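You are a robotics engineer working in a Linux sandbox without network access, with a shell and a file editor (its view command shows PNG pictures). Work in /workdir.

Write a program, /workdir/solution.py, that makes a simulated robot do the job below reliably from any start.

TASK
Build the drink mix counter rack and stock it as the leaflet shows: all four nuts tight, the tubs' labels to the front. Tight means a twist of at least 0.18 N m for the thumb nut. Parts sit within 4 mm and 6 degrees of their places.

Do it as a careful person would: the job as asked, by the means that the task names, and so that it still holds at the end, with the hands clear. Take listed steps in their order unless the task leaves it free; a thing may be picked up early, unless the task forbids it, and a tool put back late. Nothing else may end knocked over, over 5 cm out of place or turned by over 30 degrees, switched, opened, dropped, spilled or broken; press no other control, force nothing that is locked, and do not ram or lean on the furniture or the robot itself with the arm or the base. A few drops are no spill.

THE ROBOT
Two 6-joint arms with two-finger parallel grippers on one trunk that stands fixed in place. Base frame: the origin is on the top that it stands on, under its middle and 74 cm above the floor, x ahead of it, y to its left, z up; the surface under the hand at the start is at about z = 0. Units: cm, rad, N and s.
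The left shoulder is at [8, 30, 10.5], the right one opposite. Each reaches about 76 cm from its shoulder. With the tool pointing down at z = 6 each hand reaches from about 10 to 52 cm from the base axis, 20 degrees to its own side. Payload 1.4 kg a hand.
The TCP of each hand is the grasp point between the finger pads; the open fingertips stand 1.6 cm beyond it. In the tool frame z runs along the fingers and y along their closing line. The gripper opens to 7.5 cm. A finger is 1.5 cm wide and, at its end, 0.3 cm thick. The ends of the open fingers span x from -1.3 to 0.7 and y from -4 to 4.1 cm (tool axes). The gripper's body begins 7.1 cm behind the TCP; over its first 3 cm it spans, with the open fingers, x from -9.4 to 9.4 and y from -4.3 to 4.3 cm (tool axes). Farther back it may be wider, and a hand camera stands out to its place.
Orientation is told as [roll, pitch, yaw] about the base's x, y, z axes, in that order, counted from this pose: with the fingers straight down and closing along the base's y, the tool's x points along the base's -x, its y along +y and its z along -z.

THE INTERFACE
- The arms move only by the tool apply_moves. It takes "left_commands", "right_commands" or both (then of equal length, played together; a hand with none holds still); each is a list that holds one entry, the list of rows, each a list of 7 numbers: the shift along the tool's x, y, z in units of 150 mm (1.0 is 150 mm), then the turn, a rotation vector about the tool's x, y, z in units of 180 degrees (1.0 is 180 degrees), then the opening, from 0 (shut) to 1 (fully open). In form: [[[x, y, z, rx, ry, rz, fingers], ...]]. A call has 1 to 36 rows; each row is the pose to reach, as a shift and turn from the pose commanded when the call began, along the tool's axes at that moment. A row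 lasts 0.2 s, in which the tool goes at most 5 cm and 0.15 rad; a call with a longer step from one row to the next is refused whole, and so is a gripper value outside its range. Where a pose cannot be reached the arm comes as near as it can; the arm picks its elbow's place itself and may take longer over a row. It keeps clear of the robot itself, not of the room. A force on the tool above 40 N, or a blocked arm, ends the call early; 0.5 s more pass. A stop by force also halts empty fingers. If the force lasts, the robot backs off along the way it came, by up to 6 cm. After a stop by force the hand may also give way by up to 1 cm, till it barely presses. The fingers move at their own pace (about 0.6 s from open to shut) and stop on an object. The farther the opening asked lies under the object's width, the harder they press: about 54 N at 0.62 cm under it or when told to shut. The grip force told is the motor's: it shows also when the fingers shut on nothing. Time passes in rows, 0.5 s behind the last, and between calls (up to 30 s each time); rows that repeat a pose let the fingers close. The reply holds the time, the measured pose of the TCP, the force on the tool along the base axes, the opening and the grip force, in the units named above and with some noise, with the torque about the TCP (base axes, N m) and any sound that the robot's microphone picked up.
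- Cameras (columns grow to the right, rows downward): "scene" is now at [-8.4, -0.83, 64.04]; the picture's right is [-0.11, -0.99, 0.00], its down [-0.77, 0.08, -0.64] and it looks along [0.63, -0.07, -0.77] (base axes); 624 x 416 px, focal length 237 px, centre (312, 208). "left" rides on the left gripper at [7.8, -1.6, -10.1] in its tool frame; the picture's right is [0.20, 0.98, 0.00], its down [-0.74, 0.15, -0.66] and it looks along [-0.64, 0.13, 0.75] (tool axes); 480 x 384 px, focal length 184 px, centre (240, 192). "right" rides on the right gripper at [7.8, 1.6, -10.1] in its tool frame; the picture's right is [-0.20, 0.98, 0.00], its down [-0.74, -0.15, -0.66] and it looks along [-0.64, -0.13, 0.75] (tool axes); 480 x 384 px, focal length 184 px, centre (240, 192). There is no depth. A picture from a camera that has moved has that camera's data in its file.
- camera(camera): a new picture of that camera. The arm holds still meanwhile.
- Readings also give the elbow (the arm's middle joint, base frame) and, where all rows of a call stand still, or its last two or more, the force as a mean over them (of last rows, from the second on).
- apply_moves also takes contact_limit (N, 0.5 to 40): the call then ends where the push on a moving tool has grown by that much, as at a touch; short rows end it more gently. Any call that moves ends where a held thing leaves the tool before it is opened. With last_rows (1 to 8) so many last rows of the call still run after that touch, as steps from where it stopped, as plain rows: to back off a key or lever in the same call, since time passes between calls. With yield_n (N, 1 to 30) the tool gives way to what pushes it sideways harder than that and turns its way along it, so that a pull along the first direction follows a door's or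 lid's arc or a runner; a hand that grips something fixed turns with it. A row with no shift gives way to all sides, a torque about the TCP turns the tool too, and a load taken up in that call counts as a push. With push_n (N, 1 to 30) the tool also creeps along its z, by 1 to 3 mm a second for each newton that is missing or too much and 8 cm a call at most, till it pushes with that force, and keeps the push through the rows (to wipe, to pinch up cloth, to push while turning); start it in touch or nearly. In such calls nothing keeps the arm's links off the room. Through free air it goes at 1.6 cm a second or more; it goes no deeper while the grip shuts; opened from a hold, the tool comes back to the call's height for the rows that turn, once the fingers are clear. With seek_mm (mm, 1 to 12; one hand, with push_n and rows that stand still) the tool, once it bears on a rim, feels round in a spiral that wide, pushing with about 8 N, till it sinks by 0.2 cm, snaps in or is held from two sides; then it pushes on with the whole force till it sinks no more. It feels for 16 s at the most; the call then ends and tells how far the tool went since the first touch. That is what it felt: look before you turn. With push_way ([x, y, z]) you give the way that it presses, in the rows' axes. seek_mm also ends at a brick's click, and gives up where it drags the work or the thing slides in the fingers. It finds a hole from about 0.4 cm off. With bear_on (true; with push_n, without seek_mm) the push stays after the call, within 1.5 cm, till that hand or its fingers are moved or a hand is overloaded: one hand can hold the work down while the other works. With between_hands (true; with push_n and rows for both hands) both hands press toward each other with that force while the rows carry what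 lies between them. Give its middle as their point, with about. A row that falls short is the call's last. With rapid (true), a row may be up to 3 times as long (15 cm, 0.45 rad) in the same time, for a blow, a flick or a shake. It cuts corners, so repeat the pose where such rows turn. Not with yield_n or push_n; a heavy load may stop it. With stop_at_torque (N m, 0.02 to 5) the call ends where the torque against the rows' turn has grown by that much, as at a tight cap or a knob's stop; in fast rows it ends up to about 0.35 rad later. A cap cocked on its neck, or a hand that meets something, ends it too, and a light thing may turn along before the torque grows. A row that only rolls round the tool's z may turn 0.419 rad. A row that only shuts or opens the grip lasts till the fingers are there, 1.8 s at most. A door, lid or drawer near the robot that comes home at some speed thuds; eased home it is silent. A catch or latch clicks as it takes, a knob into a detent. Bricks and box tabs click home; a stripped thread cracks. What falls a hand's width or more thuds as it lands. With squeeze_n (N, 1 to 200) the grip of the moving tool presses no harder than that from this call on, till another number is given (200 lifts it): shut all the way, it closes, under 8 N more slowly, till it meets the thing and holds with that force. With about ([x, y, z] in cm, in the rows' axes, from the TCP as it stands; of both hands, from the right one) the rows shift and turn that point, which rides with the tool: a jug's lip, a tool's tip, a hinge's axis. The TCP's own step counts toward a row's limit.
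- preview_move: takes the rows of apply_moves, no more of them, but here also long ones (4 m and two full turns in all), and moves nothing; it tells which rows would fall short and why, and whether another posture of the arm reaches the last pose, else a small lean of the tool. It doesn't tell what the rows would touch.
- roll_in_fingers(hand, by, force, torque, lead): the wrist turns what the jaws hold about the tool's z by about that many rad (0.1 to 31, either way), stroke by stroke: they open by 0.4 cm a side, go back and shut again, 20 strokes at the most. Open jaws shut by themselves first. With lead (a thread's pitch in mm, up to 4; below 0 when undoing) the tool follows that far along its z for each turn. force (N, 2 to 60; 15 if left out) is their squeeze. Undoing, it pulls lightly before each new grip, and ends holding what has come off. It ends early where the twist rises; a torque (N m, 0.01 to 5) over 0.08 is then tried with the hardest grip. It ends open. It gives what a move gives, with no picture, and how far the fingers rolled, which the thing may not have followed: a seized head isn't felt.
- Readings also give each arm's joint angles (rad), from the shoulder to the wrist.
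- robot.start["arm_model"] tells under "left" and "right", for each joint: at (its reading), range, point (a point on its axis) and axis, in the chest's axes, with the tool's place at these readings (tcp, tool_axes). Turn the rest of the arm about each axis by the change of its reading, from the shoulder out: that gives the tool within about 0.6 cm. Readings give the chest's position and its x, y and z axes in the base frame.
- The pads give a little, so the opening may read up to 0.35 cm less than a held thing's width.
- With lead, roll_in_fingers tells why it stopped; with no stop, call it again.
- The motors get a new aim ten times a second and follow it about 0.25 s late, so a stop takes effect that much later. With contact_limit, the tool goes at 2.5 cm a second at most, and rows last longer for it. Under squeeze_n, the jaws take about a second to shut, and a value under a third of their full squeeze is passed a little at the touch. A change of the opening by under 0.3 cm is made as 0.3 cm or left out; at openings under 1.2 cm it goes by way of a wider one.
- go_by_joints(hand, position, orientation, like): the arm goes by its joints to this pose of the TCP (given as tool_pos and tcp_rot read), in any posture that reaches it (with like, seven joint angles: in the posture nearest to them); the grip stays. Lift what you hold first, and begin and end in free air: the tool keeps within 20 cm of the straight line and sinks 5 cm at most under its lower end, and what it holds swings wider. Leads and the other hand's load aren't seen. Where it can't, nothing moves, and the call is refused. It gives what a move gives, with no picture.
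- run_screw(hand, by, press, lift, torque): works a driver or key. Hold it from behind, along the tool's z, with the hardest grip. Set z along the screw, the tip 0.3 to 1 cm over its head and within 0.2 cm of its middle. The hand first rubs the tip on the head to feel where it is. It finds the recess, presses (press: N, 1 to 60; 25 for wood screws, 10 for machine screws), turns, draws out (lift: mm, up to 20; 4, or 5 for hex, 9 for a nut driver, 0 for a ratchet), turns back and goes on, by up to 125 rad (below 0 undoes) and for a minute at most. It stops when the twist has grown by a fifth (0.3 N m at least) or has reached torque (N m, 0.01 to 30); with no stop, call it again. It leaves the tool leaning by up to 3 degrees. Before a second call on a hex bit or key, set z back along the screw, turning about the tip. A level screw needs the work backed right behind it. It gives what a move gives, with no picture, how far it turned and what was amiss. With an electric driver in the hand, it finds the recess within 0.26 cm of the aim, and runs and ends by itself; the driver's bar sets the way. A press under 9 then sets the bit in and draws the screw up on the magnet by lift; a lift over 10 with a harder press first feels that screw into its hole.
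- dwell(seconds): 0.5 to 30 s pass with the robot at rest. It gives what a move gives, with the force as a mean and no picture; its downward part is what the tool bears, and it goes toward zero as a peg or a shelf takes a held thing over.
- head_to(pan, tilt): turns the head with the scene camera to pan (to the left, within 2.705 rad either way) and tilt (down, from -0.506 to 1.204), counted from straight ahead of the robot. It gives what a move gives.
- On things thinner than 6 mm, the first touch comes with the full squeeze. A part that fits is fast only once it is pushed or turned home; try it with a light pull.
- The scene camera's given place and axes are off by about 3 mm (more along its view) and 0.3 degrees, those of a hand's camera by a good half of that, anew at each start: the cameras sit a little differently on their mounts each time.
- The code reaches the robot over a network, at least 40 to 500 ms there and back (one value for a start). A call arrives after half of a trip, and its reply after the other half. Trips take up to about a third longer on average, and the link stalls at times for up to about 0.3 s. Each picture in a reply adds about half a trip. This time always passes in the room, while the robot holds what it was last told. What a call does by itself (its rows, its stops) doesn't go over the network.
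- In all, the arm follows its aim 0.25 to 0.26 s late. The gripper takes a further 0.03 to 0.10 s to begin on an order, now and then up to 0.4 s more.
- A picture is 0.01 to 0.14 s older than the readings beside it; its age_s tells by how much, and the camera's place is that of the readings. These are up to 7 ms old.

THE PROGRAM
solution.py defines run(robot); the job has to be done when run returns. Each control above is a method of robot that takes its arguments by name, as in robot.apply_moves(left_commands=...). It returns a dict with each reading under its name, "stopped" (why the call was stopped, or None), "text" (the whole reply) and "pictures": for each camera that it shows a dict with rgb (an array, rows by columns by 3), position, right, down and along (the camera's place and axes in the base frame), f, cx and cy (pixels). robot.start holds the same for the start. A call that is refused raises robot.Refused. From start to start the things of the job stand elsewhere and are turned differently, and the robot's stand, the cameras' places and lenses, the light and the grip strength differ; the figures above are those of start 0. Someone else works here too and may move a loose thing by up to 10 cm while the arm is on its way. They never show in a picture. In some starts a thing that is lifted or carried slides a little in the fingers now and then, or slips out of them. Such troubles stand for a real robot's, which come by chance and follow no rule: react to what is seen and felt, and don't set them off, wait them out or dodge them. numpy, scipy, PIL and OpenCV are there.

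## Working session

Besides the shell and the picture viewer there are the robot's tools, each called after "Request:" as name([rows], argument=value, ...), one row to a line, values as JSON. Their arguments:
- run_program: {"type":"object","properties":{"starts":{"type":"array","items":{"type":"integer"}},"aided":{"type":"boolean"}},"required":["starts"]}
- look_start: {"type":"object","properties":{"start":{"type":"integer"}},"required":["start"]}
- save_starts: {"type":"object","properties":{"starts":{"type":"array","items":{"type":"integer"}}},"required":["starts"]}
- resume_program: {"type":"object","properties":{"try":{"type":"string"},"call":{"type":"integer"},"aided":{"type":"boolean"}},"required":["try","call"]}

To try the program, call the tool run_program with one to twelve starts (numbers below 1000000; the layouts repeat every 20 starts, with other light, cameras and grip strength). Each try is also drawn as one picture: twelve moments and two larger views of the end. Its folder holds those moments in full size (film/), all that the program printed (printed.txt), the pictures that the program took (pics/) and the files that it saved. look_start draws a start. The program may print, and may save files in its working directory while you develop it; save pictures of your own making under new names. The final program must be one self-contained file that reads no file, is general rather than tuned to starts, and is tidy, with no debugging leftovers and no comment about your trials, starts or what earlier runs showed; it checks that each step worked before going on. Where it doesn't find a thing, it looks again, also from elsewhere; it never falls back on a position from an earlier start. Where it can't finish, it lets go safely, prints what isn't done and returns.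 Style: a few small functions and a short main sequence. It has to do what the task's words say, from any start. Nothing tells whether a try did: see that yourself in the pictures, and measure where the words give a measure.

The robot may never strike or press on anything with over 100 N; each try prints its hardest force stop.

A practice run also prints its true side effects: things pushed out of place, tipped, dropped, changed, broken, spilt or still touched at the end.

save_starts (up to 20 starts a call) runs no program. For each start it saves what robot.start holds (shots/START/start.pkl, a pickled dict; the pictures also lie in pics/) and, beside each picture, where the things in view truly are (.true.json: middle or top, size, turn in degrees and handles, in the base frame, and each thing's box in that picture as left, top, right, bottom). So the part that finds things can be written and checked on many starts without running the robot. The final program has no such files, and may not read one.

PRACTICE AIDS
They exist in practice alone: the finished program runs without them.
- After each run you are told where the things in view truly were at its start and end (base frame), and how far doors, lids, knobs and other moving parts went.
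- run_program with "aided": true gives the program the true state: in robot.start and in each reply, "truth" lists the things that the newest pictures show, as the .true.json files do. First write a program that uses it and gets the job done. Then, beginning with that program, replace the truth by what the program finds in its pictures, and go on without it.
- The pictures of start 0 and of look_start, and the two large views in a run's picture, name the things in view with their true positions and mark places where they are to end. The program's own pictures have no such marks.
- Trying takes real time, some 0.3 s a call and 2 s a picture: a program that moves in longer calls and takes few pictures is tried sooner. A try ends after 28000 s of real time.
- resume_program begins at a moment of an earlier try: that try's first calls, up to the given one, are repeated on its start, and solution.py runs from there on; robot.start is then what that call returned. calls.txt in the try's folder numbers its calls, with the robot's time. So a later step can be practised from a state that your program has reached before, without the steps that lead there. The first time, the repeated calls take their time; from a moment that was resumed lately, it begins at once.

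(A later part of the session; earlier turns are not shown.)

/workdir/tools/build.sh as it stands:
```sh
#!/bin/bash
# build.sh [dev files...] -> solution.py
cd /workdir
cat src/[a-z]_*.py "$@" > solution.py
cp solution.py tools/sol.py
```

```bash
cd /workdir && cat src/i_nuts.py src/j_tubs.py src/k_main.py dev/x10.py dev/dev.py
```

```text
# ---------------------------------------------------------------- the nuts

ON_STUD = spread((0.05, 0.05, 0.2), (1, 1, 0.1))
LOOSE_GAP, THREAD, TWIST = GRIPS["nut"].most + 0.8, 0.1, 0.36


def set_nut(world, side, level):
    """Puts a nut over the stud, and returns it."""
    def way(height, yaw):
        return shift(*stud(world, side, level)[:3, 3]) @ planar(0, 0, yaw, STUD + height)

    _, nut, arm, _, goal = pick(world, world.loose("nut"), [(way(-0.8, yaw * DEG), 0) for yaw in ALL_ROUND])
    way = functools.partial(way, yaw=yaw_of(goal))
    carry_over(world, arm, nut, lambda: way(0), 0)
    enter(world, arm, nut, way, (0, 0, 0), 0.9, 0.55)
    leave(world, arm, nut, way(-0.75), ON_STUD)
    return nut


def nut_tool(foot, yaw, tips=0.65):
    """The tool round the stud with this foot, its tips that high above the shelf."""
    return touching(foot + [0, 0, SHELF_FLOOR + tips], 0, yaw / DEG, 0)


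def free_turn(world, arm, nut, foot):
    """The widest range of yaws in which the hand can work the nut on the stud with this foot."""
    yaws = arm.bearing(foot) + np.arange(-120, 121, 5) * DEG
    good, daring = np.ones(len(yaws), bool), min(0.5, 0.1 * world.troubles)
    for tips in (0.65, 2.2):
        Q, room = arm.solve([nut_tool(foot, yaw, tips) for yaw in yaws])
        good &= (room > 0.02) & (world.clearance(arm, Q, LOOSE_GAP, [nut], bare=True) > 0.25 - daring)
        good &= world.gaps(arm.balls(Q, LOOSE_GAP)[:, 3:], [t for t in world.things if t.kind != "frame"]) > 0.9 - daring
    runs = np.flatnonzero(np.diff(np.r_[0, good, 0])).reshape(-1, 2)
    first, last = max(runs, key=lambda run: run[1] - run[0], default=(0, 1))
    return yaws[first], yaws[last - 1]


def stroke(arm, foot, high, low, pace):
    """Grips the nut and turns it from the high yaw to the low one, pressing lightly, then opens and goes back.
    Returns how far it turned, and whether the twist ended it."""
    arm.opening = 0
    stopped = arm.follow([arm.q, *arm.line(nut_tool(foot, low, 0.45), 1, pace)], False,
                         rapid=pace > 0.14, stop_at_torque=TWIST)
    gap, miss = arm.gap, norm(arm.pose()[:2, 3] - foot[:2])
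    went = wrap(high - yaw_of(arm.pose() @ DOWN))
    log("   stroke", round(went / DEG), stopped and stopped[:60], gap, round(miss, 2), arm.reply[arm.side + "_torque"])
    if abs(gap - GRIPS["nut"].most) > 0.4 or miss > 0.9:
        raise Trouble("the fingers lost a nut while turning it")
    arm.opening = LOOSE_GAP
    arm.follow([arm.q, *arm.line(nut_tool(foot, high), 1, 0.27)], rapid=True)
    return went, "torque" in (stopped or "")


def fit_nut(world, side, level):
    """Runs a nut down its stud, till it sits on the shelf and twice withstands the twist."""
    def foot():
        return stud(world, side, level)[:3, 3]

    def height():
        nut.loosen(spread((0.02, 0.02, 0.15), 0.1))
        if not shows(world, arm, nut):
            raise Trouble("a nut does not show on its stud")
        log("   height", round(nut.place()[2] - foot()[2] - SHELF_FLOOR, 2))
        return nut.place()[2] - foot()[2] - SHELF_FLOOR

    nut = world.at("nut", stud(world, side, level))
    if not nut or not nut.placed:
        nut = set_nut(world, side, level)
    elif world.troubles:
        nut.loosen(ON_STUD)
        inspect(world, nut)
    ranges = {arm: free_turn(world, arm, nut, foot()) for arm in world.arms}
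    arm = max(ranges, key=lambda arm: np.ptp(ranges[arm]))
    low, high = ranges[arm]
    if high - low < (30 - 3 * world.troubles) * DEG:
        raise Trouble("neither hand can turn a nut")
    world.work_with(arm).grip(LOOSE_GAP)
    reach(world, arm, *[nut_tool(foot(), high, tips) for tips in (3, 2.3)])
    height()
    arm.settle(nut_tool(foot(), high, 2.3), 0.2)
    arm.advance(nut_tool(foot(), high))
    turns, firm = 0, 0
    while firm < 2:
        above, until = height(), turns + 1.4
        while turns < until and firm < 2:
            arm.settle(nut_tool(foot(), high), 0.35)
            near = above - (turns + 1.4 - until) * THREAD < 0.12
            went, twisted = stroke(arm, foot(), high, low, 0.1 if near or firm else 0.27)
            turns, firm = turns + max(went / (2 * np.pi), 0.05), firm + 1 if twisted and (not firm or went < 0.8) else twisted
        if turns > 11:
            raise Trouble("a nut does not come tight")
    if height() > 0.15:
        raise Trouble("a nut jams above the shelf")
    back_off(world, arm)


# ---------------------------------------------------------------- the tubs

STOCK = {"upper": "lemon", "lower": "orange"}
IN_POCKET = spread((0.1, 0.1, 0.03), (0.2, 0.2, 1))


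def pocket(world, level, place):
    """The pose of a tub that stands in that pocket with its label to the front."""
    shelf = across(*[stud(world, side, level)[:3, 3] for side in (-1, 1)])
    return shelf @ shift(place * POCKET, 0, SHELF_FLOOR)


def find_label(world, tub):
    """Looks at the tub's wall, if need be from several sides, till its turn is known well enough to plan by."""
    for facing in ((-0.9, 0, 0.4), (-0.3, 0.9, 0.4), (-0.3, -0.9, 0.4)):
        if label_doubt(tub) > 25:
            look_at(world, tub, facing)


def stock(world, level, place):
    """Sets a tub of the right flavour into that pocket, with its label to the front."""
    def way(height):
        return shift(z=height + 1.4) @ pocket(world, level, place)

    goal, tubs = pocket(world, level, place), world.loose("tub", STOCK[level])
    if (tub := world.at("tub", goal)) and tub.placed:
        return
    for tub in tubs:
        find_label(world, tub)
    _, tub, arm, _, _ = pick(world, tubs, [(goal, 0)])
    carry_over(world, arm, tub, lambda: way(0), 0)
    watch(world, arm, carry(goal, np.r_[ring(2.2, 2), ring(2.2, 7)]), -1.5 * goal[:3, 1])
    enter(world, arm, tub, way, (0, 0, 0), 0.9)
    for _ in range(6):
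        arm.advance(way(-1.3) @ inv(tub.mean))
        check_load(world, arm, tub)
        miss = offset(tub, way(-1.3))
        log("   floor", miss / spread(1, 1))
        if norm(miss[:2]) < 0.14 and miss[2] < 0.2 and norm(miss[3:]) < 2 * DEG:
            break
    leave(world, arm, tub, pocket(world, level, place), IN_POCKET, tub.pose())


# ---------------------------------------------------------------- the job

POCKETS = list(itertools.product(STOCK, (0, 1, -1)))


def check_rack(world):
    """Looks over the rack with both hands, and sets the sign and the tubs right if they have shifted."""
    parts, front = world.all("sign") + world.all("tub"), -world.the("base").pose()[:3, 1]
    for _ in range(3):
        unseen = [part for part in parts if part.placed]
        for part in unseen:
            part.loosen(part.play)
        for arm in world.arms:
            go_and_see(world, world.work_with(arm), np.array([top_of(part).mean(0) for part in parts]), 24, 4, 2 * front)
            seen = world.study(world.view(arm))
            unseen = [part for part in unseen if part not in seen or not seen[part].fits]
        for part in unseen:
            inspect(world, part)
        for part in parts:
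            part.placed = part.placed and sits(world, part)
            log("   check", part, part.placed, part.seat is not None and offset(part, world.the("base").pose() @ part.seat) / spread(1, 1))
        if all(part.placed for part in parts):
            return
        if world.loose("sign"):
            fit_sign(world)
        for level, place in POCKETS:
            stock(world, level, place)
    raise Trouble("the sign or a tub does not stay at its place")


def put_away(world, thing):
    """Sets a held part down on the table, or if it cannot stand there, in the holder."""
    def way(height):
        return holder.pose() @ local @ shift(z=CHANNEL_TOP - PLATE + height)

    arm = thing.parent
    if thing.kind in LOOSE:
        move_on_table(world, best_plan(world, thing, free_spots(world, thing, [arm])))
    else:
        holder, local = vacant_slots(world, thing)[0]
        carry_over(world, arm, thing, lambda: way(0), 0)
        enter(world, arm, thing, way, (0, 0, 0), 1.8, 1.2)
        let_go(world, arm, thing, holder, PLAY_IN_SLOT[thing.kind])


def free_hands(world, keep=()):
    """Draws the hands clear of what they touch, and puts away what they hold, except for these kinds."""
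    for arm in world.arms:
        held = next(iter(world.load(arm)), None)
        if held and holds_it(arm, held):
            if world.clearance(arm, arm.q)[0] < 1:
                arm.slide(shift(z=3) @ arm.pose(), 0.6)
            continue
        if held:
            held.attach(None)
            held.missing = True
        if arm.opening == 0:
            arm.grip(arm.gap + 1)
        if world.clearance(arm, arm.q)[0] < 1:
            back_off(world, arm)
    for thing in world.things:
        if isinstance(thing.parent, Arm) and thing.kind not in keep:
            put_away(world, thing)


def recover(world):
    """Clears up after a trouble, and finds what has been lost. At first, a frame or the sign stays in the hand."""
    free_hands(world, keep=() if world.troubles == 4 else ("frame", "sign"))
    for thing in world.things:
        if thing.missing and world.surveyed:
            find_again(world, thing)


def attempt(world, step, *arguments):
    """Does the step, and tries anew after a trouble. Returns None, or the last trouble if it never worked."""
    for world.troubles in range(8):
        try:
            if world.troubles:
                recover(world)
            step(world, *arguments)
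            return None
        except (Trouble, world.robot.Refused, ValueError, IndexError) as trouble:
            last = trouble
            log("TROUBLE", step.__name__, trouble, "" if isinstance(trouble, Trouble) else traceback.format_exc())
    return last


def withdraw(world):
    free_hands(world)
    for arm in world.arms:
        world.park(arm)


SIDES = {1: "right", -1: "left"}
JOB = {"clearing the view": [swing_aside], "finding the parts": [look_around], "setting the base": [set_base],
       **{f"the {name} frame": [fit_frame, side] for side, name in SIDES.items()},
       **{f"the {level} shelf": [fit_shelf, level] for level in STEPS},
       **{f"the {level} {name} nut": [fit_nut, side, level] for level in STEPS for side, name in SIDES.items()},
       "the sign": [fit_sign],
       **{f"{STOCK[level]} tub {k % 3 + 1}": [stock, level, place] for k, (level, place) in enumerate(POCKETS)},
       "the last check": [check_rack]}


def run(robot):
    world, steps = World(robot), list(JOB)
    expect_parts(world)
    while steps and not (trouble := attempt(world, *JOB[steps[0]])):
        steps.pop(0)
    if steps:
        print(f"Stopped, as {trouble}. Not done: {', '.join(steps)}.")
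    world.surveyed = False
    if trouble := attempt(world, withdraw):
        print(f"The hands are not clear, as {trouble}.")


_World_init = World.__init__
def _init(self, robot):
    _World_init(self, Spy(robot))
World.__init__ = _init
_attempt = attempt
def attempt(world, step, *a):
    log("STEP", step.__name__, *a)
    r = _attempt(world, step, *a)
    name = step.__name__ + "".join(map(str, a))
    if r: checkpoint(world, "fail")
    elif name in ("look_around", "set_base", "fit_shelfupper", "fit_nut-1upper", "fit_sign", "check_rack"): checkpoint(world, step.__name__)
    return r


# ================================================================ DEV
import time, pickle, os
KINDS = {"counter rack base": "base", "side frame": "frame", "header sign": "sign", "small shelf": "shelf",
         "thumb nut": "nut", "lemon drink mix tub": "tub", "orange drink mix tub": "tub", "frame holder": "holder"}
np.set_printoptions(precision=2, suppress=True, linewidth=170)


def truth_list(truth):
    out = []
    for e in truth:
        k = KINDS.get(e["name"])
        if k:
            c = np.array(e["centre"], float)
            T = planar(c[0], c[1], e["yaw"] * DEG, c[2] - e["size"][2] / 2)
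            out.append((k, e["name"].split()[0] if k == "tub" else None, T, e))
    return out


def overlay(view, seen, name, scale=2, gamma=0.7):
    im = cv2.resize((255 * (view.rgb[:, :, ::-1] / 255.) ** gamma).astype(np.uint8), None, fx=scale, fy=scale, interpolation=cv2.INTER_CUBIC)
    for t, s in seen.items():
        s.update()
        col = (0, 255, 0) if s.fits else (0, 0, 255)
        for p, d in zip(s.pixels, s.tangents):
            a, b = ((p + 0.5 + k * d * 0.6) * scale - 0.5 for k in (-1, 1))
            cv2.line(im, tuple(np.rint(a * 16).astype(int)), tuple(np.rint(b * 16).astype(int)), col, 1, cv2.LINE_AA, 4)
    cs, _ = cv2.findContours(np.uint8(~view.free), cv2.RETR_LIST, cv2.CHAIN_APPROX_SIMPLE)
    cv2.polylines(im, [c * scale for c in cs], True, (255, 0, 255), 1)
    cv2.imwrite(name, im)
    return im


import sys, types, traceback
_mod = sys.modules.setdefault("soldev", types.ModuleType("soldev"))
for _c in (World, Belief, Thing, Head, Arm, Lens, Shape):
    _c.__module__ = "soldev"; setattr(_mod, _c.__name__, _c)
LOG = open("dev.txt", "w") if os.path.basename(os.getcwd())[:1].isdigit() else open(os.devnull, "w")
STATE = dict(calls=0, pics=0, world=None, t=0, truth=None)


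def log(*a):
    print(f"[{STATE['calls']} {STATE['t']:.0f}s]", *a, file=LOG, flush=True)


class Spy:
    def __init__(self, robot):
        self._r, self.start, self.Refused = robot, robot.start, robot.Refused

    def __getattr__(self, name):
        if name.startswith("_"): raise AttributeError(name)
        def call(**k):
            r = getattr(self._r, name)(**k)
            STATE["calls"] += 1
            STATE["t"] = r.get("t", STATE["t"])
            if r.get("truth"): STATE["truth"] = r["truth"]
            side = "left" if "left_commands" in k or k.get("hand") == "left" else "right"
            opts = {a: b for a, b in k.items() if "commands" not in a}
            if "out of reach" in r.get("text", "") or r.get("stopped") or name == "roll_in_fingers" or "push_n" in k or "sound" in r.get("text", "").lower():
                log("  CALL", name, opts, r.get("stopped"), r.get(side + "_ft_force"), r.get(side + "_torque"), r.get(side + "_finger_gap"),
                    {a: b for a, b in r.items() if not a.startswith(("left", "right", "chest", "head", "truth", "text", "pictures", "stopped", "taken")) and a != "t"})
                if "out of reach" in r.get("text", "") or r.get("stopped") or name == "roll_in_fingers" or "seek_mm" in k:
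                    log("  TEXT", " | ".join(l for l in r.get("text", "").split("\n") if not l.startswith(("left_", "right_", "chest", "head", "t:", "right joints", "left joints", "stops so")) or "reach" in l)[:700])
            return r
        return call


def errors(world, things):
    """Estimate minus truth, against the base where there is one."""
    if not STATE["truth"]: return ""
    TL, out = truth_list(STATE["truth"]), []
    for t in things:
        c = [(norm(np.array(e["centre"]) - carry(t.pose(), (0, 0, e["size"][2] / 2))), i) for i, (k, fl, T, e) in enumerate(TL) if k == t.kind]
        if c:
            e = TL[min(c)[1]][3]
            d = carry(t.pose(), (0, 0, e["size"][2] / 2)) - e["centre"]
            out.append(f"{t.kind}{d} y{wrap(yaw_of(t.pose()) - e['yaw'] * DEG) / DEG:.0f} t{lean_of(t.pose()) / DEG:.1f}/{e.get('tilt')}")
    return " ".join(out)


_study = World.study
def study(self, view, wanted=()):
    c0 = view.owner.camera_pose()
    seen = _study(self, view, wanted)
    e = to_twist(inv(c0) @ view.owner.camera_pose())
    STATE["pics"] += 1
    overlay(view, seen, f"o{STATE['pics']:03d}.jpg")
    pickle.dump(dict(rgb=view.rgb, cam=view.owner.camera_pose(), f=view.focal, c=view.centre, free=view.free, truth=STATE["truth"],
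                     things=[(t.kind, t.flavour, t.pose(), t.placed) for t in self.things]), open(f"r{STATE['pics']:03d}.pkl", "wb")) if STATE.get("rec") else 0
    tot = sum(s.count for s in seen.values()) or 1
    log(f"  o{STATE['pics']} {view.owner.side} d{norm(e[:3]):.2f},{norm(e[3:]) / DEG:.2f} fit {sum(s.count for s in seen.values() if s.fits)}/{tot}",
        " ".join(f"{t.kind}:{seen[t].count}:{seen[t].quality:.2f}" for t in seen if t in wanted or not seen[t].fits and seen[t].count > 45),
        errors(self, [*wanted, *self.all("base")]) if wanted else "")
    return seen
World.study = study


MOVES = open("moves.txt", "w") if LOG.name == "dev.txt" else LOG
_move = move
def move(aims, **options):
    r = _move(aims, **options)
    for self, rows in aims.items():
        want = self.poses(rows[-1])[0]
        T, k = self.pose(), self.side
        print(f"[{STATE['calls']} {STATE['t']:.0f}s] {k[0]} n{len(rows)} at{T[:3, 3]} tilt{lean_of(T @ DOWN) / DEG:.1f} cmd-meas{want[:3, 3] - T[:3, 3]} dq{np.round((rows[-1] - self.q) / DEG, 1)} F{self.reply[k + '_ft_force']} T{self.reply[k + '_torque']} gap{self.gap}",
              *options.values(), "STOP" if r else "", file=MOVES, flush=True)
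    return r


def traced(name):
    f = globals()[name]
    def g(*a, **k):
        log(name, *[x.side if isinstance(x, Arm) else f"{x}@{x.place()}" if isinstance(x, Thing) else x for x in [b for y in a for b in (y[1:3] if isinstance(y, Plan) else [y])] if isinstance(x, (Arm, Thing, str, int))])
        r = f(*a, **k)
        if isinstance(r, np.ndarray) and r.size < 7 or isinstance(r, (bool, float)): log("  ->", r)
        return r
    g.__name__ = name
    globals()[name] = g


def checkpoint(world, name):
    robot = world.robot
    for o in (world, *world.arms): o.robot = None
    pickle.dump((world, STATE, robot.start["head pan, tilt"]), open(f"state_{name}.pkl", "wb"))
    for o in (world, *world.arms): o.robot = robot
    log("CHECKPOINT", name); print("checkpoint", name, STATE["calls"], STATE["t"])


def restore(robot, path):
    world, state, pan = pickle.load(open(path, "rb"))
    STATE.update(state)
    spy = Spy(robot); spy.start = {**robot.start, "head pan, tilt": pan}
    for o in (world, *world.arms): o.robot = spy
    for t in world.things: t.shape = SHAPES[t.kind]; t.clues = getattr(t, 'clues', 0.0); t.confirmed = getattr(t, 'confirmed', True)
    world.troubles = 0; world.surveyed = True
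    for a in world.arms: a.friction = getattr(a, 'friction', FRICTION)
    if isinstance(world.fixtures, list): world.fixtures = dict(zip(["pole", "left", "right", "leaflet"], world.fixtures)); world.fence(world.right_end, world.left_end)
    if "t" in robot.start and "left_tool_pos" in robot.start:
        for a in world.arms:
            lead = a.lead; a.read(robot.start); a.lead = lead
    return world


for _n in "close_in let_go move_on_table find_again search drag choose_site calibrate sweep carry_over enter fit_frame fit_shelf set_nut fit_nut look_at inspect fit_sign stock recover search_near make_room put_away stands_in_slot".split():
    if _n in globals(): traced(_n)
```

```bash
cd /workdir && tools/build.sh dev/dev.py dev/x10.py
```

```text
(no output)
```

Request:
run_program(starts=[116,118,120,121,122,123,124,128], aided=true)

```text
start 116: the program ran to its end; ended at 268 s after 99 calls; force stops 0; side effects: none; picture: runs/040_start116/film.png
truly, at the start (base frame, cm): counter rack base middle [31.7, -9.0, 1.3], turned -91.0 degrees; side frame middle [43.3, 17.8, 10.7], turned -86.0 degrees; side frame middle [43.7, 12.6, 10.7], turned -86.0 degrees; header sign middle [42.9, 23.0, 4.6], turned 4.0 degrees; small shelf middle [31.5, -27.9, 0.9], turned 1.0 degrees; orange drink mix tub middle [49.7, 3.5, 3.1], turned -69.0 degrees; orange drink mix tub middle [48.1, -19.3, 3.1], turned -31.0 degrees; orange drink mix tub middle [48.4, -28.0, 3.1], turned -110.0 degrees; small shelf middle [30.2, -36.1, 0.9], turned 3.0 degrees; lemon drink mix tub middle [50.2, -4.4, 3.1], turned -137.0 degrees; lemon drink mix tub middle [46.2, -12.2, 3.1], turned -80.0 degrees; lemon drink mix tub middle [53.5, -38.1, 3.1], turned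 30.0 degrees; thumb nut middle [18.3, 22.5, 0.8], turned -81.0 degrees; thumb nut middle [14.1, 11.5, 0.8], turned -80.0 degrees; thumb nut middle [28.3, 18.6, 0.8], turned -78.0 degrees; thumb nut middle [24.9, 10.4, 0.8], turned -111.0 degrees
truly, at the end (base frame, cm): counter rack base middle [31.7, -9.0, 1.3], turned -91.0 degrees; side frame middle [43.3, 17.8, 10.7], turned -86.0 degrees; side frame middle [43.7, 12.6, 10.7], turned -86.0 degrees; header sign middle [42.9, 23.0, 4.6], turned 4.0 degrees; small shelf middle [31.5, -27.9, 0.9], turned 1.0 degrees; orange drink mix tub middle [49.7, 3.5, 3.1], turned -69.0 degrees; orange drink mix tub middle [48.1, -19.3, 3.1], turned -31.0 degrees; orange drink mix tub middle [48.4, -28.0, 3.1], turned -110.0 degrees; small shelf middle [30.2, -36.1, 0.9], turned 3.0 degrees; lemon drink mix tub middle [50.2, -4.4, 3.1], turned -137.0 degrees; lemon drink mix tub middle [46.2, -12.2, 3.1], turned -80.0 degrees; lemon drink mix tub middle [53.5, -38.1, 3.1], turned 30.0 degrees; thumb nut middle [18.3, 22.5, 0.8], turned -81.0 degrees; thumb nut middle [14.1, 11.5, 0.8], turned -80.0 degrees; thumb nut middle [28.3, 18.6, 0.8], turned -78.0 degrees; thumb nut middle [41.8, -41.1, 0.8], turned 21.0 degrees
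checkpoint look_around 42 139.2
checkpoint fail 97 256.4
Stopped, as a nut has been moved. Not done: setting the base, the right frame, the left frame, the lower shelf, the upper shelf, the lower right nut, the lower left nut, the upper right nut, the upper left nut, the sign, lemon tub 1, lemon tub 2, lemon tub 3, orange tub 1, orange tub 2, orange tub 3, the last check.

start 118: the program ran to its end; ended at 219 s after 72 calls; force stops 0; side effects: none; picture: runs/040_start118/film.png
truly, at the start (base frame, cm): counter rack base middle [28.2, -8.1, 1.3], turned -84.0 degrees; side frame middle [41.9, 20.1, 10.7], turned -103.0 degrees; side frame middle [40.7, 15.0, 10.7], turned -103.0 degrees; header sign middle [43.0, 25.2, 4.6], turned -13.0 degrees; small shelf middle [29.2, -27.9, 0.9], turned 2.0 degrees; orange drink mix tub middle [43.3, 6.4, 3.1], turned -85.0 degrees; orange drink mix tub middle [47.9, -19.0, 3.1], turned -35.0 degrees; orange drink mix tub middle [51.4, -30.7, 3.1], turned -88.0 degrees; small shelf middle [33.5, -37.8, 0.9], turned 4.0 degrees; lemon drink mix tub middle [49.1, -4.0, 3.1], turned -102.0 degrees; lemon drink mix tub middle [51.7, -12.2, 3.1], turned -87.0 degrees; lemon drink mix tub middle [62.0, -35.9, 3.1], turned 39.0 degrees; thumb nut middle [25.2, 27.3, 0.8], turned -118.0 degrees; thumb nut middle [20.9, 20.8, 0.8], turned -52.0 degrees; thumb nut middle [20.5, 10.1, 0.8], turned -66.0 degrees; thumb nut middle [13.7, -4.1, 0.8], turned -125.0 degrees
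truly, at the end (base frame, cm): counter rack base middle [28.2, -8.1, 1.3], turned -84.0 degrees; side frame middle [41.9, 20.1, 10.7], turned -103.0 degrees; side frame middle [40.7, 15.0, 10.7], turned -103.0 degrees; header sign middle [43.0, 25.2, 4.6], turned -13.0 degrees; small shelf middle [29.2, -27.9, 0.9], turned 2.0 degrees; orange drink mix tub middle [43.3, 6.4, 3.1], turned -85.0 degrees; orange drink mix tub middle [47.9, -19.0, 3.1], turned -35.0 degrees; orange drink mix tub middle [51.4, -30.7, 3.1], turned -88.0 degrees; small shelf middle [33.5, -37.8, 0.9], turned 4.0 degrees; lemon drink mix tub middle [49.1, -4.0, 3.1], turned -102.0 degrees; lemon drink mix tub middle [51.7, -12.2, 3.1], turned -87.0 degrees; lemon drink mix tub middle [62.0, -35.9, 3.1], turned 39.0 degrees; thumb nut middle [25.2, 27.3, 0.8], turned -118.0 degrees; thumb nut middle [20.9, 20.8, 0.8], turned -52.0 degrees; thumb nut middle [20.5, 10.1, 0.8], turned -66.0 degrees; thumb nut middle [13.7, -4.1, 0.8], turned -125.0 degrees
checkpoint look_around 38 129.8
checkpoint fail 70 207.9
Stopped, as a nut has been moved. Not done: setting the base, the right frame, the left frame, the lower shelf, the upper shelf, the lower right nut, the lower left nut, the upper right nut, the upper left nut, the sign, lemon tub 1, lemon tub 2, lemon tub 3, orange tub 1, orange tub 2, orange tub 3, the last check.

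start 120: the program ran to its end; ended at 196 s after 73 calls; force stops 0; side effects: none; picture: runs/040_start120/film.png
truly, at the start (base frame, cm): counter rack base middle [30.5, -19.2, 1.3], turned -87.0 degrees; side frame middle [42.7, 11.4, 10.7], turned -98.0 degrees; side frame middle [42.0, 6.2, 10.7], turned -98.0 degrees; header sign middle [43.4, 16.5, 4.6], turned -8.0 degrees; small shelf middle [33.6, -38.0, 0.9], turned 0.0 degrees; orange drink mix tub middle [45.5, -4.6, 3.1], turned -54.0 degrees; orange drink mix tub middle [49.0, -29.0, 3.1], turned -50.0 degrees; orange drink mix tub middle [50.5, -36.5, 3.1], turned -105.0 degrees; small shelf middle [31.1, -46.7, 0.9], turned 4.0 degrees; lemon drink mix tub middle [48.9, -13.2, 3.1], turned -133.0 degrees; lemon drink mix tub middle [49.7, -20.4, 3.1], turned -77.0 degrees; lemon drink mix tub middle [49.5, -49.1, 3.1], turned 76.0 degrees; thumb nut middle [17.5, 16.0, 0.8], turned -64.0 degrees; thumb nut middle [26.5, 8.9, 0.8], turned -77.0 degrees; thumb nut middle [18.0, 2.3, 0.8], turned -60.0 degrees; thumb nut middle [28.7, -2.2, 0.8], turned -77.0 degrees
truly, at the end (base frame, cm): counter rack base middle [30.5, -19.2, 1.3], turned -87.0 degrees; side frame middle [42.7, 11.4, 10.7], turned -98.0 degrees; side frame middle [42.0, 6.2, 10.7], turned -98.0 degrees; header sign middle [43.4, 16.5, 4.6], turned -8.0 degrees; small shelf middle [33.6, -38.0, 0.9], turned 0.0 degrees; orange drink mix tub middle [45.5, -4.6, 3.1], turned -54.0 degrees; orange drink mix tub middle [49.0, -29.0, 3.1], turned -50.0 degrees; orange drink mix tub middle [50.5, -36.5, 3.1], turned -105.0 degrees; small shelf middle [31.1, -46.7, 0.9], turned 4.0 degrees; lemon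 drink mix tub middle [48.9, -13.2, 3.1], turned -133.0 degrees; lemon drink mix tub middle [49.7, -20.4, 3.1], turned -77.0 degrees; lemon drink mix tub middle [49.5, -49.1, 3.1], turned 76.0 degrees; thumb nut middle [17.5, 16.0, 0.8], turned -64.0 degrees; thumb nut middle [26.5, 8.9, 0.8], turned -77.0 degrees; thumb nut middle [18.0, 2.3, 0.8], turned -60.0 degrees; thumb nut middle [28.7, -2.2, 0.8], turned -77.0 degrees
checkpoint look_around 39 118.7
checkpoint fail 71 186.9
Stopped, as a nut has been moved. Not done: setting the base, the right frame, the left frame, the lower shelf, the upper shelf, the lower right nut, the lower left nut, the upper right nut, the upper left nut, the sign, lemon tub 1, lemon tub 2, lemon tub 3, orange tub 1, orange tub 2, orange tub 3, the last check.

start 121: the program ran to its end; ended at 269 s after 138 calls; force stops 0; side effects: none; picture: runs/040_start121/film.png
truly, at the start (base frame, cm): counter rack base middle [32.7, -8.0, 1.3], turned -90.0 degrees; side frame middle [40.7, 16.3, 10.7], turned -93.0 degrees; side frame middle [40.4, 11.1, 10.7], turned -93.0 degrees; header sign middle [41.0, 21.5, 4.6], turned -3.0 degrees; small shelf middle [30.5, -31.2, 0.9], turned 180.0 degrees; orange drink mix tub middle [47.9, 3.6, 3.1], turned -64.0 degrees; orange drink mix tub middle [49.4, -20.2, 3.1], turned -22.0 degrees; orange drink mix tub middle [50.4, -27.5, 3.1], turned -32.0 degrees; small shelf middle [31.8, -40.3, 0.9], turned 1.0 degrees; lemon drink mix tub middle [48.8, -4.5, 3.1], turned -130.0 degrees; lemon drink mix tub middle [48.6, -12.4, 3.1], turned -82.0 degrees; lemon drink mix tub middle [58.1, -32.2, 3.1], turned 16.0 degrees; thumb nut middle [11.8, 22.2, 0.8],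 turned -57.0 degrees; thumb nut middle [19.5, 21.7, 0.8], turned 104.0 degrees; thumb nut middle [26.6, 13.5, 0.8], turned -74.0 degrees; thumb nut middle [11.2, -0.6, 0.8], turned -172.0 degrees
truly, at the end (base frame, cm): counter rack base middle [32.7, -8.0, 1.3], turned -90.0 degrees; side frame middle [40.7, 16.3, 10.7], turned -93.0 degrees; side frame middle [40.4, 11.1, 10.7], turned -93.0 degrees; header sign middle [41.0, 21.5, 4.6], turned -3.0 degrees; small shelf middle [30.5, -31.2, 0.9], turned 180.0 degrees; orange drink mix tub middle [47.9, 3.6, 3.1], turned -64.0 degrees; orange drink mix tub middle [49.4, -20.2, 3.1], turned -22.0 degrees; orange drink mix tub middle [50.4, -27.5, 3.1], turned -32.0 degrees; small shelf middle [31.8, -40.3, 0.9], turned 1.0 degrees; lemon drink mix tub middle [48.8, -4.5, 3.1], turned -130.0 degrees; lemon drink mix tub middle [48.6, -12.4, 3.1], turned -82.0 degrees; lemon drink mix tub middle [58.1, -32.2, 3.1], turned 16.0 degrees; thumb nut middle [11.8, 22.2, 0.8], turned -57.0 degrees; thumb nut middle [19.5, 21.7, 0.8], turned 104.0 degrees; thumb nut middle [40.5, -25.5, 0.8], turned -180.0 degrees; thumb nut middle [26.4, -25.4, 0.8], turned 136.0 degrees
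checkpoint look_around 37 107.8
checkpoint fail 136 256.6
Stopped, as the left hand was stopped: out of reach. Not done: setting the base, the right frame, the left frame, the lower shelf, the upper shelf, the lower right nut, the lower left nut, the upper right nut, the upper left nut, the sign, lemon tub 1, lemon tub 2, lemon tub 3, orange tub 1, orange tub 2, orange tub 3, the last check.

start 122: the program ran to its end; ended at 232 s after 74 calls; force stops 0; side effects: none; picture: runs/040_start122/film.png
truly, at the start (base frame, cm): counter rack base middle [27.9, -20.9, 1.3], turned 8.0 degrees; side frame middle [41.8, 9.4, 10.7], turned -97.0 degrees; side frame middle [41.2, 4.2, 10.7], turned -97.0 degrees; header sign middle [42.5, 14.5, 4.6], turned -7.0 degrees; small shelf middle [33.7, -38.4, 0.9], turned -5.0 degrees; orange drink mix tub middle [40.5, -5.0, 3.1], turned -83.0 degrees; orange drink mix tub middle [47.9, -29.0, 3.1], turned -35.0 degrees; orange drink mix tub middle [53.7, -38.4, 3.1], turned -97.0 degrees; small shelf middle [24.1, -49.2, 0.9], turned -4.0 degrees; lemon drink mix tub middle [49.1, -8.7, 3.1], turned -124.0 degrees; lemon drink mix tub middle [49.8, -18.7, 3.1], turned -60.0 degrees; lemon drink mix tub middle [55.0, -48.1, 3.1], turned -29.0 degrees; thumb nut middle [22.1, 19.1, 0.8], turned -100.0 degrees; thumb nut middle [18.2, 4.6, 0.8], turned -83.0 degrees; thumb nut middle [18.7, -2.0, 0.8], turned -67.0 degrees; thumb nut middle [25.3, 1.2, 0.8], turned -165.0 degrees
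truly, at the end (base frame, cm): counter rack base middle [27.9, -20.9, 1.3], turned 8.0 degrees; side frame middle [41.8, 9.4, 10.7], turned -97.0 degrees; side frame middle [41.2, 4.2, 10.7], turned -97.0 degrees; header sign middle [42.5, 14.5, 4.6], turned -7.0 degrees; small shelf middle [33.7, -38.4, 0.9], turned -5.0 degrees; orange drink mix tub middle [40.5, -5.0, 3.1], turned -83.0 degrees; orange drink mix tub middle [47.9, -29.0, 3.1], turned -35.0 degrees; orange drink mix tub middle [53.7, -38.4, 3.1], turned -97.0 degrees; small shelf middle [24.1, -49.2, 0.9], turned -4.0 degrees; lemon drink mix tub middle [49.1, -8.7, 3.1], turned -124.0 degrees; lemon drink mix tub middle [49.8, -18.7, 3.1], turned -60.0 degrees; lemon drink mix tub middle [55.0, -48.1, 3.1], turned -29.0 degrees; thumb nut middle [22.1, 19.1, 0.8], turned -100.0 degrees; thumb nut middle [18.2, 4.6, 0.8], turned -83.0 degrees; thumb nut middle [18.7, -2.0, 0.8], turned -67.0 degrees; thumb nut middle [25.3, 1.2, 0.8], turned -165.0 degrees
checkpoint look_around 39 128.6
checkpoint fail 72 219.6
Stopped, as a nut has been moved. Not done: setting the base, the right frame, the left frame, the lower shelf, the upper shelf, the lower right nut, the lower left nut, the upper right nut, the upper left nut, the sign, lemon tub 1, lemon tub 2, lemon tub 3, orange tub 1, orange tub 2, orange tub 3, the last check.

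start 123: the program ran to its end; ended at 229 s after 90 calls; force stops 0; side effects: none; picture: runs/040_start123/film.png
truly, at the start (base frame, cm): counter rack base middle [28.5, -19.1, 1.3], turned -85.0 degrees; side frame middle [43.1, 6.6, 10.7], turned -97.0 degrees; side frame middle [42.5, 1.5, 10.7], turned -97.0 degrees; header sign middle [43.8, 11.8, 4.6], turned -7.0 degrees; small shelf middle [25.5, -38.2, 0.9], turned -2.0 degrees; orange drink mix tub middle [48.0, -6.5, 3.1], turned -65.0 degrees; orange drink mix tub middle [50.0, -29.1, 3.1], turned -48.0 degrees; orange drink mix tub middle [45.3, -36.9, 3.1], turned -96.0 degrees; small shelf middle [33.2, -47.2, 0.9], turned 3.0 degrees; lemon drink mix tub middle [48.0, -14.0, 3.1], turned -130.0 degrees; lemon drink mix tub middle [50.7, -21.0, 3.1], turned -84.0 degrees; thumb nut middle [22.2, 16.0, 0.8], turned -91.0 degrees; thumb nut middle [20.4, 4.6, 0.8], turned 175.0 degrees; thumb nut middle [12.9, -1.8, 0.8], turned -93.0 degrees; thumb nut middle [22.8, -2.0, 0.8], turned -117.0 degrees; green spray bottle middle [28.9, 48.2, 5.9], turned -90.0 degrees
truly, at the end (base frame, cm): counter rack base middle [28.5, -19.1, 1.3], turned -85.0 degrees; side frame middle [43.1, 6.6, 10.7], turned -97.0 degrees; side frame middle [42.5, 1.5, 10.7], turned -97.0 degrees; header sign middle [43.8, 11.8, 4.6], turned -7.0 degrees; small shelf middle [25.5, -38.2, 0.9], turned -2.0 degrees; orange drink mix tub middle [48.0, -6.5, 3.1], turned -65.0 degrees; orange drink mix tub middle [50.0, -29.1, 3.1], turned -48.0 degrees; orange drink mix tub middle [45.3, -36.9, 3.1], turned -96.0 degrees; small shelf middle [33.2, -47.2, 0.9], turned 3.0 degrees; lemon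 drink mix tub middle [48.0, -14.0, 3.1], turned -130.0 degrees; lemon drink mix tub middle [50.7, -21.0, 3.1], turned -84.0 degrees; lemon drink mix tub middle [55.7, -44.1, 3.1], turned -77.0 degrees; thumb nut middle [22.2, 16.0, 0.8], turned -91.0 degrees; thumb nut middle [20.4, 4.6, 0.8], turned 175.0 degrees; thumb nut middle [12.9, -1.8, 0.8], turned -93.0 degrees; lane divider middle [29.4, -58.5, 3.3], turned -90.0 degrees
checkpoint look_around 38 116.9
checkpoint fail 88 218.3
Stopped, as a nut has been moved. Not done: setting the base, the right frame, the left frame, the lower shelf, the upper shelf, the lower right nut, the lower left nut, the upper right nut, the upper left nut, the sign, lemon tub 1, lemon tub 2, lemon tub 3, orange tub 1, orange tub 2, orange tub 3, the last check.

start 124: the program ran to its end; ended at 224 s after 92 calls; force stops 0; side effects: none; picture: runs/040_start124/film.png
truly, at the start (base frame, cm): counter rack base middle [23.3, -13.6, 1.3], turned -88.0 degrees; side frame middle [36.3, 14.1, 10.7], turned -98.0 degrees; side frame middle [35.5, 8.9, 10.7], turned -98.0 degrees; header sign middle [37.0, 19.2, 4.6], turned -8.0 degrees; small shelf middle [26.0, -33.2, 0.9], turned -2.0 degrees; orange drink mix tub middle [41.9, 1.2, 3.1], turned -76.0 degrees; orange drink mix tub middle [43.3, -24.6, 3.1], turned -71.0 degrees; orange drink mix tub middle [43.0, -32.8, 3.1], turned -88.0 degrees; small shelf middle [28.8, -41.7, 0.9], turned -1.0 degrees; lemon drink mix tub middle [40.0, -9.3, 3.1], turned -128.0 degrees; lemon drink mix tub middle [46.5, -16.7, 3.1], turned -91.0 degrees; lemon drink mix tub middle [45.9, -42.7, 3.1], turned 150.0 degrees; thumb nut middle [14.2, 17.5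, 0.8], turned -146.0 degrees; thumb nut middle [12.9, 8.7, 0.8], turned -61.0 degrees; thumb nut middle [21.1, 9.8, 0.8], turned -106.0 degrees; thumb nut middle [18.7, 2.6, 0.8], turned -77.0 degrees
truly, at the end (base frame, cm): counter rack base middle [23.3, -13.6, 1.3], turned -88.0 degrees; side frame middle [36.3, 14.1, 10.7], turned -98.0 degrees; side frame middle [35.5, 8.9, 10.7], turned -98.0 degrees; header sign middle [37.0, 19.2, 4.6], turned -8.0 degrees; small shelf middle [26.0, -33.2, 0.9], turned -2.0 degrees; orange drink mix tub middle [41.9, 1.2, 3.1], turned -76.0 degrees; orange drink mix tub middle [43.3, -24.6, 3.1], turned -71.0 degrees; orange drink mix tub middle [43.0, -32.8, 3.1], turned -88.0 degrees; small shelf middle [28.8, -41.7, 0.9], turned -1.0 degrees; lemon drink mix tub middle [40.0, -9.3, 3.1], turned -128.0 degrees; lemon drink mix tub middle [46.5, -16.7, 3.1], turned -91.0 degrees; lemon drink mix tub middle [45.9, -42.7, 3.1], turned 150.0 degrees; thumb nut middle [14.2, 17.5, 0.8], turned -146.0 degrees; thumb nut middle [12.9, 8.7, 0.8], turned -61.0 degrees; thumb nut middle [21.1, 9.8, 0.8], turned -106.0 degrees; thumb nut middle [40.1, -18.0, 0.8], turned 11.0 degrees
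checkpoint look_around 38 111.7
checkpoint fail 90 212.7
Stopped, as a nut has been moved. Not done: setting the base, the right frame, the left frame, the lower shelf, the upper shelf, the lower right nut, the lower left nut, the upper right nut, the upper left nut, the sign, lemon tub 1, lemon tub 2, lemon tub 3, orange tub 1, orange tub 2, orange tub 3, the last check.

start 128: the program ran to its end; ended at 267 s after 105 calls; force stops 0; side effects: none; picture: runs/040_start128/film.png
truly, at the start (base frame, cm): counter rack base middle [26.7, -13.6, 1.3], turned -84.0 degrees; side frame middle [36.9, 14.1, 10.7], turned -89.0 degrees; side frame middle [37.0, 8.9, 10.7], turned -89.0 degrees; header sign middle [36.9, 19.3, 4.6], turned 1.0 degrees; small shelf middle [26.8, -32.9, 0.9], turned 4.0 degrees; orange drink mix tub middle [45.4, 1.3, 3.1], turned -127.0 degrees; orange drink mix tub middle [45.5, -23.8, 3.1], turned -47.0 degrees; orange drink mix tub middle [45.5, -31.5, 3.1], turned -105.0 degrees; small shelf middle [23.6, -42.9, 0.9], turned 5.0 degrees; lemon drink mix tub middle [44.9, -8.2, 3.1], turned -124.0 degrees; lemon drink mix tub middle [42.2, -15.4, 3.1], turned -102.0 degrees; lemon drink mix tub middle [41.7, -42.7, 3.1], turned -52.0 degrees; thumb nut middle [13.5, 20.2, 0.8], turned -107.0 degrees; thumb nut middle [12.9, 5.9, 0.8], turned -107.0 degrees; thumb nut middle [7.5, 1.8, 0.8], turned -73.0 degrees; thumb nut middle [8.2, -7.8, 0.8], turned -3.0 degrees
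truly, at the end (base frame, cm): counter rack base middle [26.7, -13.6, 1.3], turned -84.0 degrees; side frame middle [36.9, 14.1, 10.7], turned -89.0 degrees; side frame middle [37.0, 8.9, 10.7], turned -89.0 degrees; header sign middle [36.9, 19.3, 4.6], turned 1.0 degrees; small shelf middle [21.2, -30.8, 0.9], turned 8.0 degrees; orange drink mix tub middle [45.4, 1.3, 3.1], turned -127.0 degrees; orange drink mix tub middle [45.5, -23.8, 3.1], turned -47.0 degrees; orange drink mix tub middle [45.5, -31.5, 3.1], turned -105.0 degrees; small shelf middle [23.6, -42.9, 0.9], turned 5.0 degrees; lemon drink mix tub middle [44.9, -8.2, 3.1], turned -124.0 degrees; lemon drink mix tub middle [42.2, -15.4, 3.1], turned -102.0 degrees; lemon drink mix tub middle [41.7, -42.7, 3.1], turned -52.0 degrees; thumb nut middle [13.5, 20.2, 0.8], turned -107.0 degrees; thumb nut middle [12.9, 5.9, 0.8], turned -107.0 degrees; thumb nut middle [7.5, 1.8, 0.8], turned -73.0 degrees; thumb nut middle [39.9, -10.2, 0.8], turned 112.0 degrees
checkpoint look_around 40 124.9
checkpoint fail 102 255.9
Stopped, as the right hand was stopped: out of reach. Not done: setting the base, the right frame, the left frame, the lower shelf, the upper shelf, the lower right nut, the lower left nut, the upper right nut, the upper left nut, the sign, lemon tub 1, lemon tub 2, lemon tub 3, orange tub 1, orange tub 2, orange tub 3, the last check.
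```

```bash
cd /workdir && cat tools/lg.sh; for s in 121 128; do echo == $s; grep -h "STEP\|TROUBLE\|close_in\|TEXT\|let_go\|carry_over\|find_again" runs/040_start$s/dev.txt | cut -c1-420 | head -40; done
```

```text
#!/bin/bash
# lg.sh run [grep -v pattern]
cut -c1-400 /workdir/runs/$1*/dev.txt | sed 's/base\[.*//; s/array//g; s/, */ /g; s/  */ /g' | grep -v "${2:-ZZZ}" | cut -c1-${W:-200}
== 121
[0 0s] STEP swing_aside
[4 17s] STEP look_around
[12 37s] TROUBLE no viewpoint
[37 108s] STEP set_base
[37 108s] close_in right nut@[10.75 -0.56  0.02]
[42 120s] TROUBLE set_base a nut has been moved 
[43 123s] close_in right nut@[10.78 -0.58  0.  ]
[53 136s] carry_over right nut@[10.78 -0.76  2.39]
[57 144s] let_go right nut@[ 25.91 -25.56  -0.03]
[60 147s] close_in right nut@[26.23 13.49 -0.  ]
[71 162s] carry_over right nut@[26.27 13.46  2.1 ]
[76 174s] let_go right nut@[ 40.04 -25.61  -0.02]
[80 184s] close_in left nut@[11.38 22.3   0.  ]
[85 195s] TROUBLE set_base a nut has been moved 
[85 195s] close_in left nut@[11.33 22.27  0.  ]
[90 204s]   TEXT left hand out of reach, approached as far as the arm can: row 4 (row 4: the arm would meet the robot's body; short by 0.7 cm and 0.0 rad)
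[92 205s]   TEXT left hand out of reach, approached as far as the arm can: row 1 (row 1: the arm would meet the robot's body; short by 0.9 cm and 0.017 rad)
[93 206s]   TEXT left hand out of reach, approached as far as the arm can: row 1 (row 1: the arm would meet the robot's body; short by 0.7 cm and 0.0 rad)
[95 208s]   TEXT left hand out of reach, approached as far as the arm can: row 1 (row 1: the arm would meet the robot's body; short by 0.4 cm and 0.0 rad)
[95 208s] TROUBLE set_base the left hand was stopped: out of reach 
[95 208s] close_in left nut@[11.34 22.27  0.01]
[100 215s]   TEXT left hand out of reach, approached as far as the arm can: row 4 (row 4: the arm would meet the robot's body; short by 0.6 cm and 0.0 rad)
[102 216s]   TEXT left hand out of reach, approached as far as the arm can: row 1 (row 1: the arm would meet the robot's body; short by 0.9 cm and 0.017 rad)
[103 217s]   TEXT left hand out of reach, approached as far as the arm can: row 1 (row 1: the arm would meet the robot's body; short by 0.7 cm and 0.017 rad)
[104 218s]   TEXT left hand out of reach, approached as far as the arm can: row 1 (row 1: the arm would meet the robot's body; short by 0.6 cm and 0.017 rad)
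[105 218s]   TEXT left hand out of reach, approached as far as the arm can: row 1 (row 1: the arm would meet the robot's body; short by 0.4 cm and 0.0 rad)
[105 218s] TROUBLE set_base the left hand was stopped: out of reach 
[105 218s] close_in left nut@[11.35 22.27  0.01]
[110 226s]   TEXT left hand out of reach, approached as far as the arm can: row 5 (row 5: the arm would meet the robot's body; short by 0.8 cm and 0.017 rad)
[113 228s]   TEXT left hand out of reach, approached as far as the arm can: row 2 (row 2: the arm would meet the robot's body; short by 0.5 cm and 0.0 rad)
[113 228s] TROUBLE set_base the left hand was stopped: out of reach 
[113 228s] close_in left nut@[11.36 22.26  0.01]
[120 237s]   TEXT left hand out of reach, approached as far as the arm can: row 1 (row 1: the arm would meet the robot's body; short by 0.5 cm and 0.017 rad)
[120 237s] TROUBLE set_base the left hand was stopped: out of reach 
[120 237s] close_in left nut@[11.35 22.27  0.01]
[127 246s]   TEXT left hand out of reach, approached as far as the arm can: row 2 (row 2: the arm would meet the robot's body; short by 0.7 cm and 0.0 rad)
[127 246s] TROUBLE set_base the left hand was stopped: out of reach 
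[127 246s] close_in left nut@[11.37 22.26  0.01]
[132 253s]   TEXT left hand out of reach, approached as far as the arm can: row 5 (row 5: the arm would meet the robot's body; short by 0.7 cm and 0.0 rad)
[134 254s]   TEXT left hand out of reach, approached as far as the arm can: row 1 (row 1: the arm would meet the robot's body; short by 0.6 cm and 0.017 rad)
== 128
[0 0s] STEP swing_aside
[4 17s] STEP look_around
[40 125s] STEP set_base
[40 125s] close_in right nut@[ 8.21 -8.36 -0.01]
[44 131s] TROUBLE set_base a nut has been moved 
[45 134s] close_in right nut@[ 8.27 -8.33 -0.  ]
[49 140s] TROUBLE set_base a nut has been moved 
[49 140s] close_in right nut@[ 8.26 -8.34 -0.  ]
[53 146s] TROUBLE set_base a nut has been moved 
[53 146s] close_in right nut@[ 8.3  -8.32 -0.  ]
[57 152s] TROUBLE set_base a nut has been moved 
[59 164s] close_in left nut@[ 8.29 -8.36 -0.  ]
[64 179s] TROUBLE set_base a nut has been moved 
[66 192s] close_in right nut@[ 8.27 -8.33 -0.  ]
[71 203s] TROUBLE set_base a nut has been moved 
[72 206s] close_in right nut@[ 8.32 -8.38  0.  ]
[82 220s] carry_over right nut@[ 8.34 -8.21  2.41]
[86 230s] let_go right nut@[ 39.94 -10.62  -0.08]
[89 232s] close_in right nut@[7.63 1.33 0.02]
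[94 244s] TROUBLE set_base a nut has been moved 
[95 247s] close_in right nut@[7.59 1.25 0.  ]
[102 256s]   TEXT right hand out of reach, approached as far as the arm can: row 2 (row 2: the arm would meet the robot's body; short by 0.4 cm and 0.0 rad)
[102 256s] TROUBLE set_base the right hand was stopped: out of reach 
[102 256s] STEP withdraw
```

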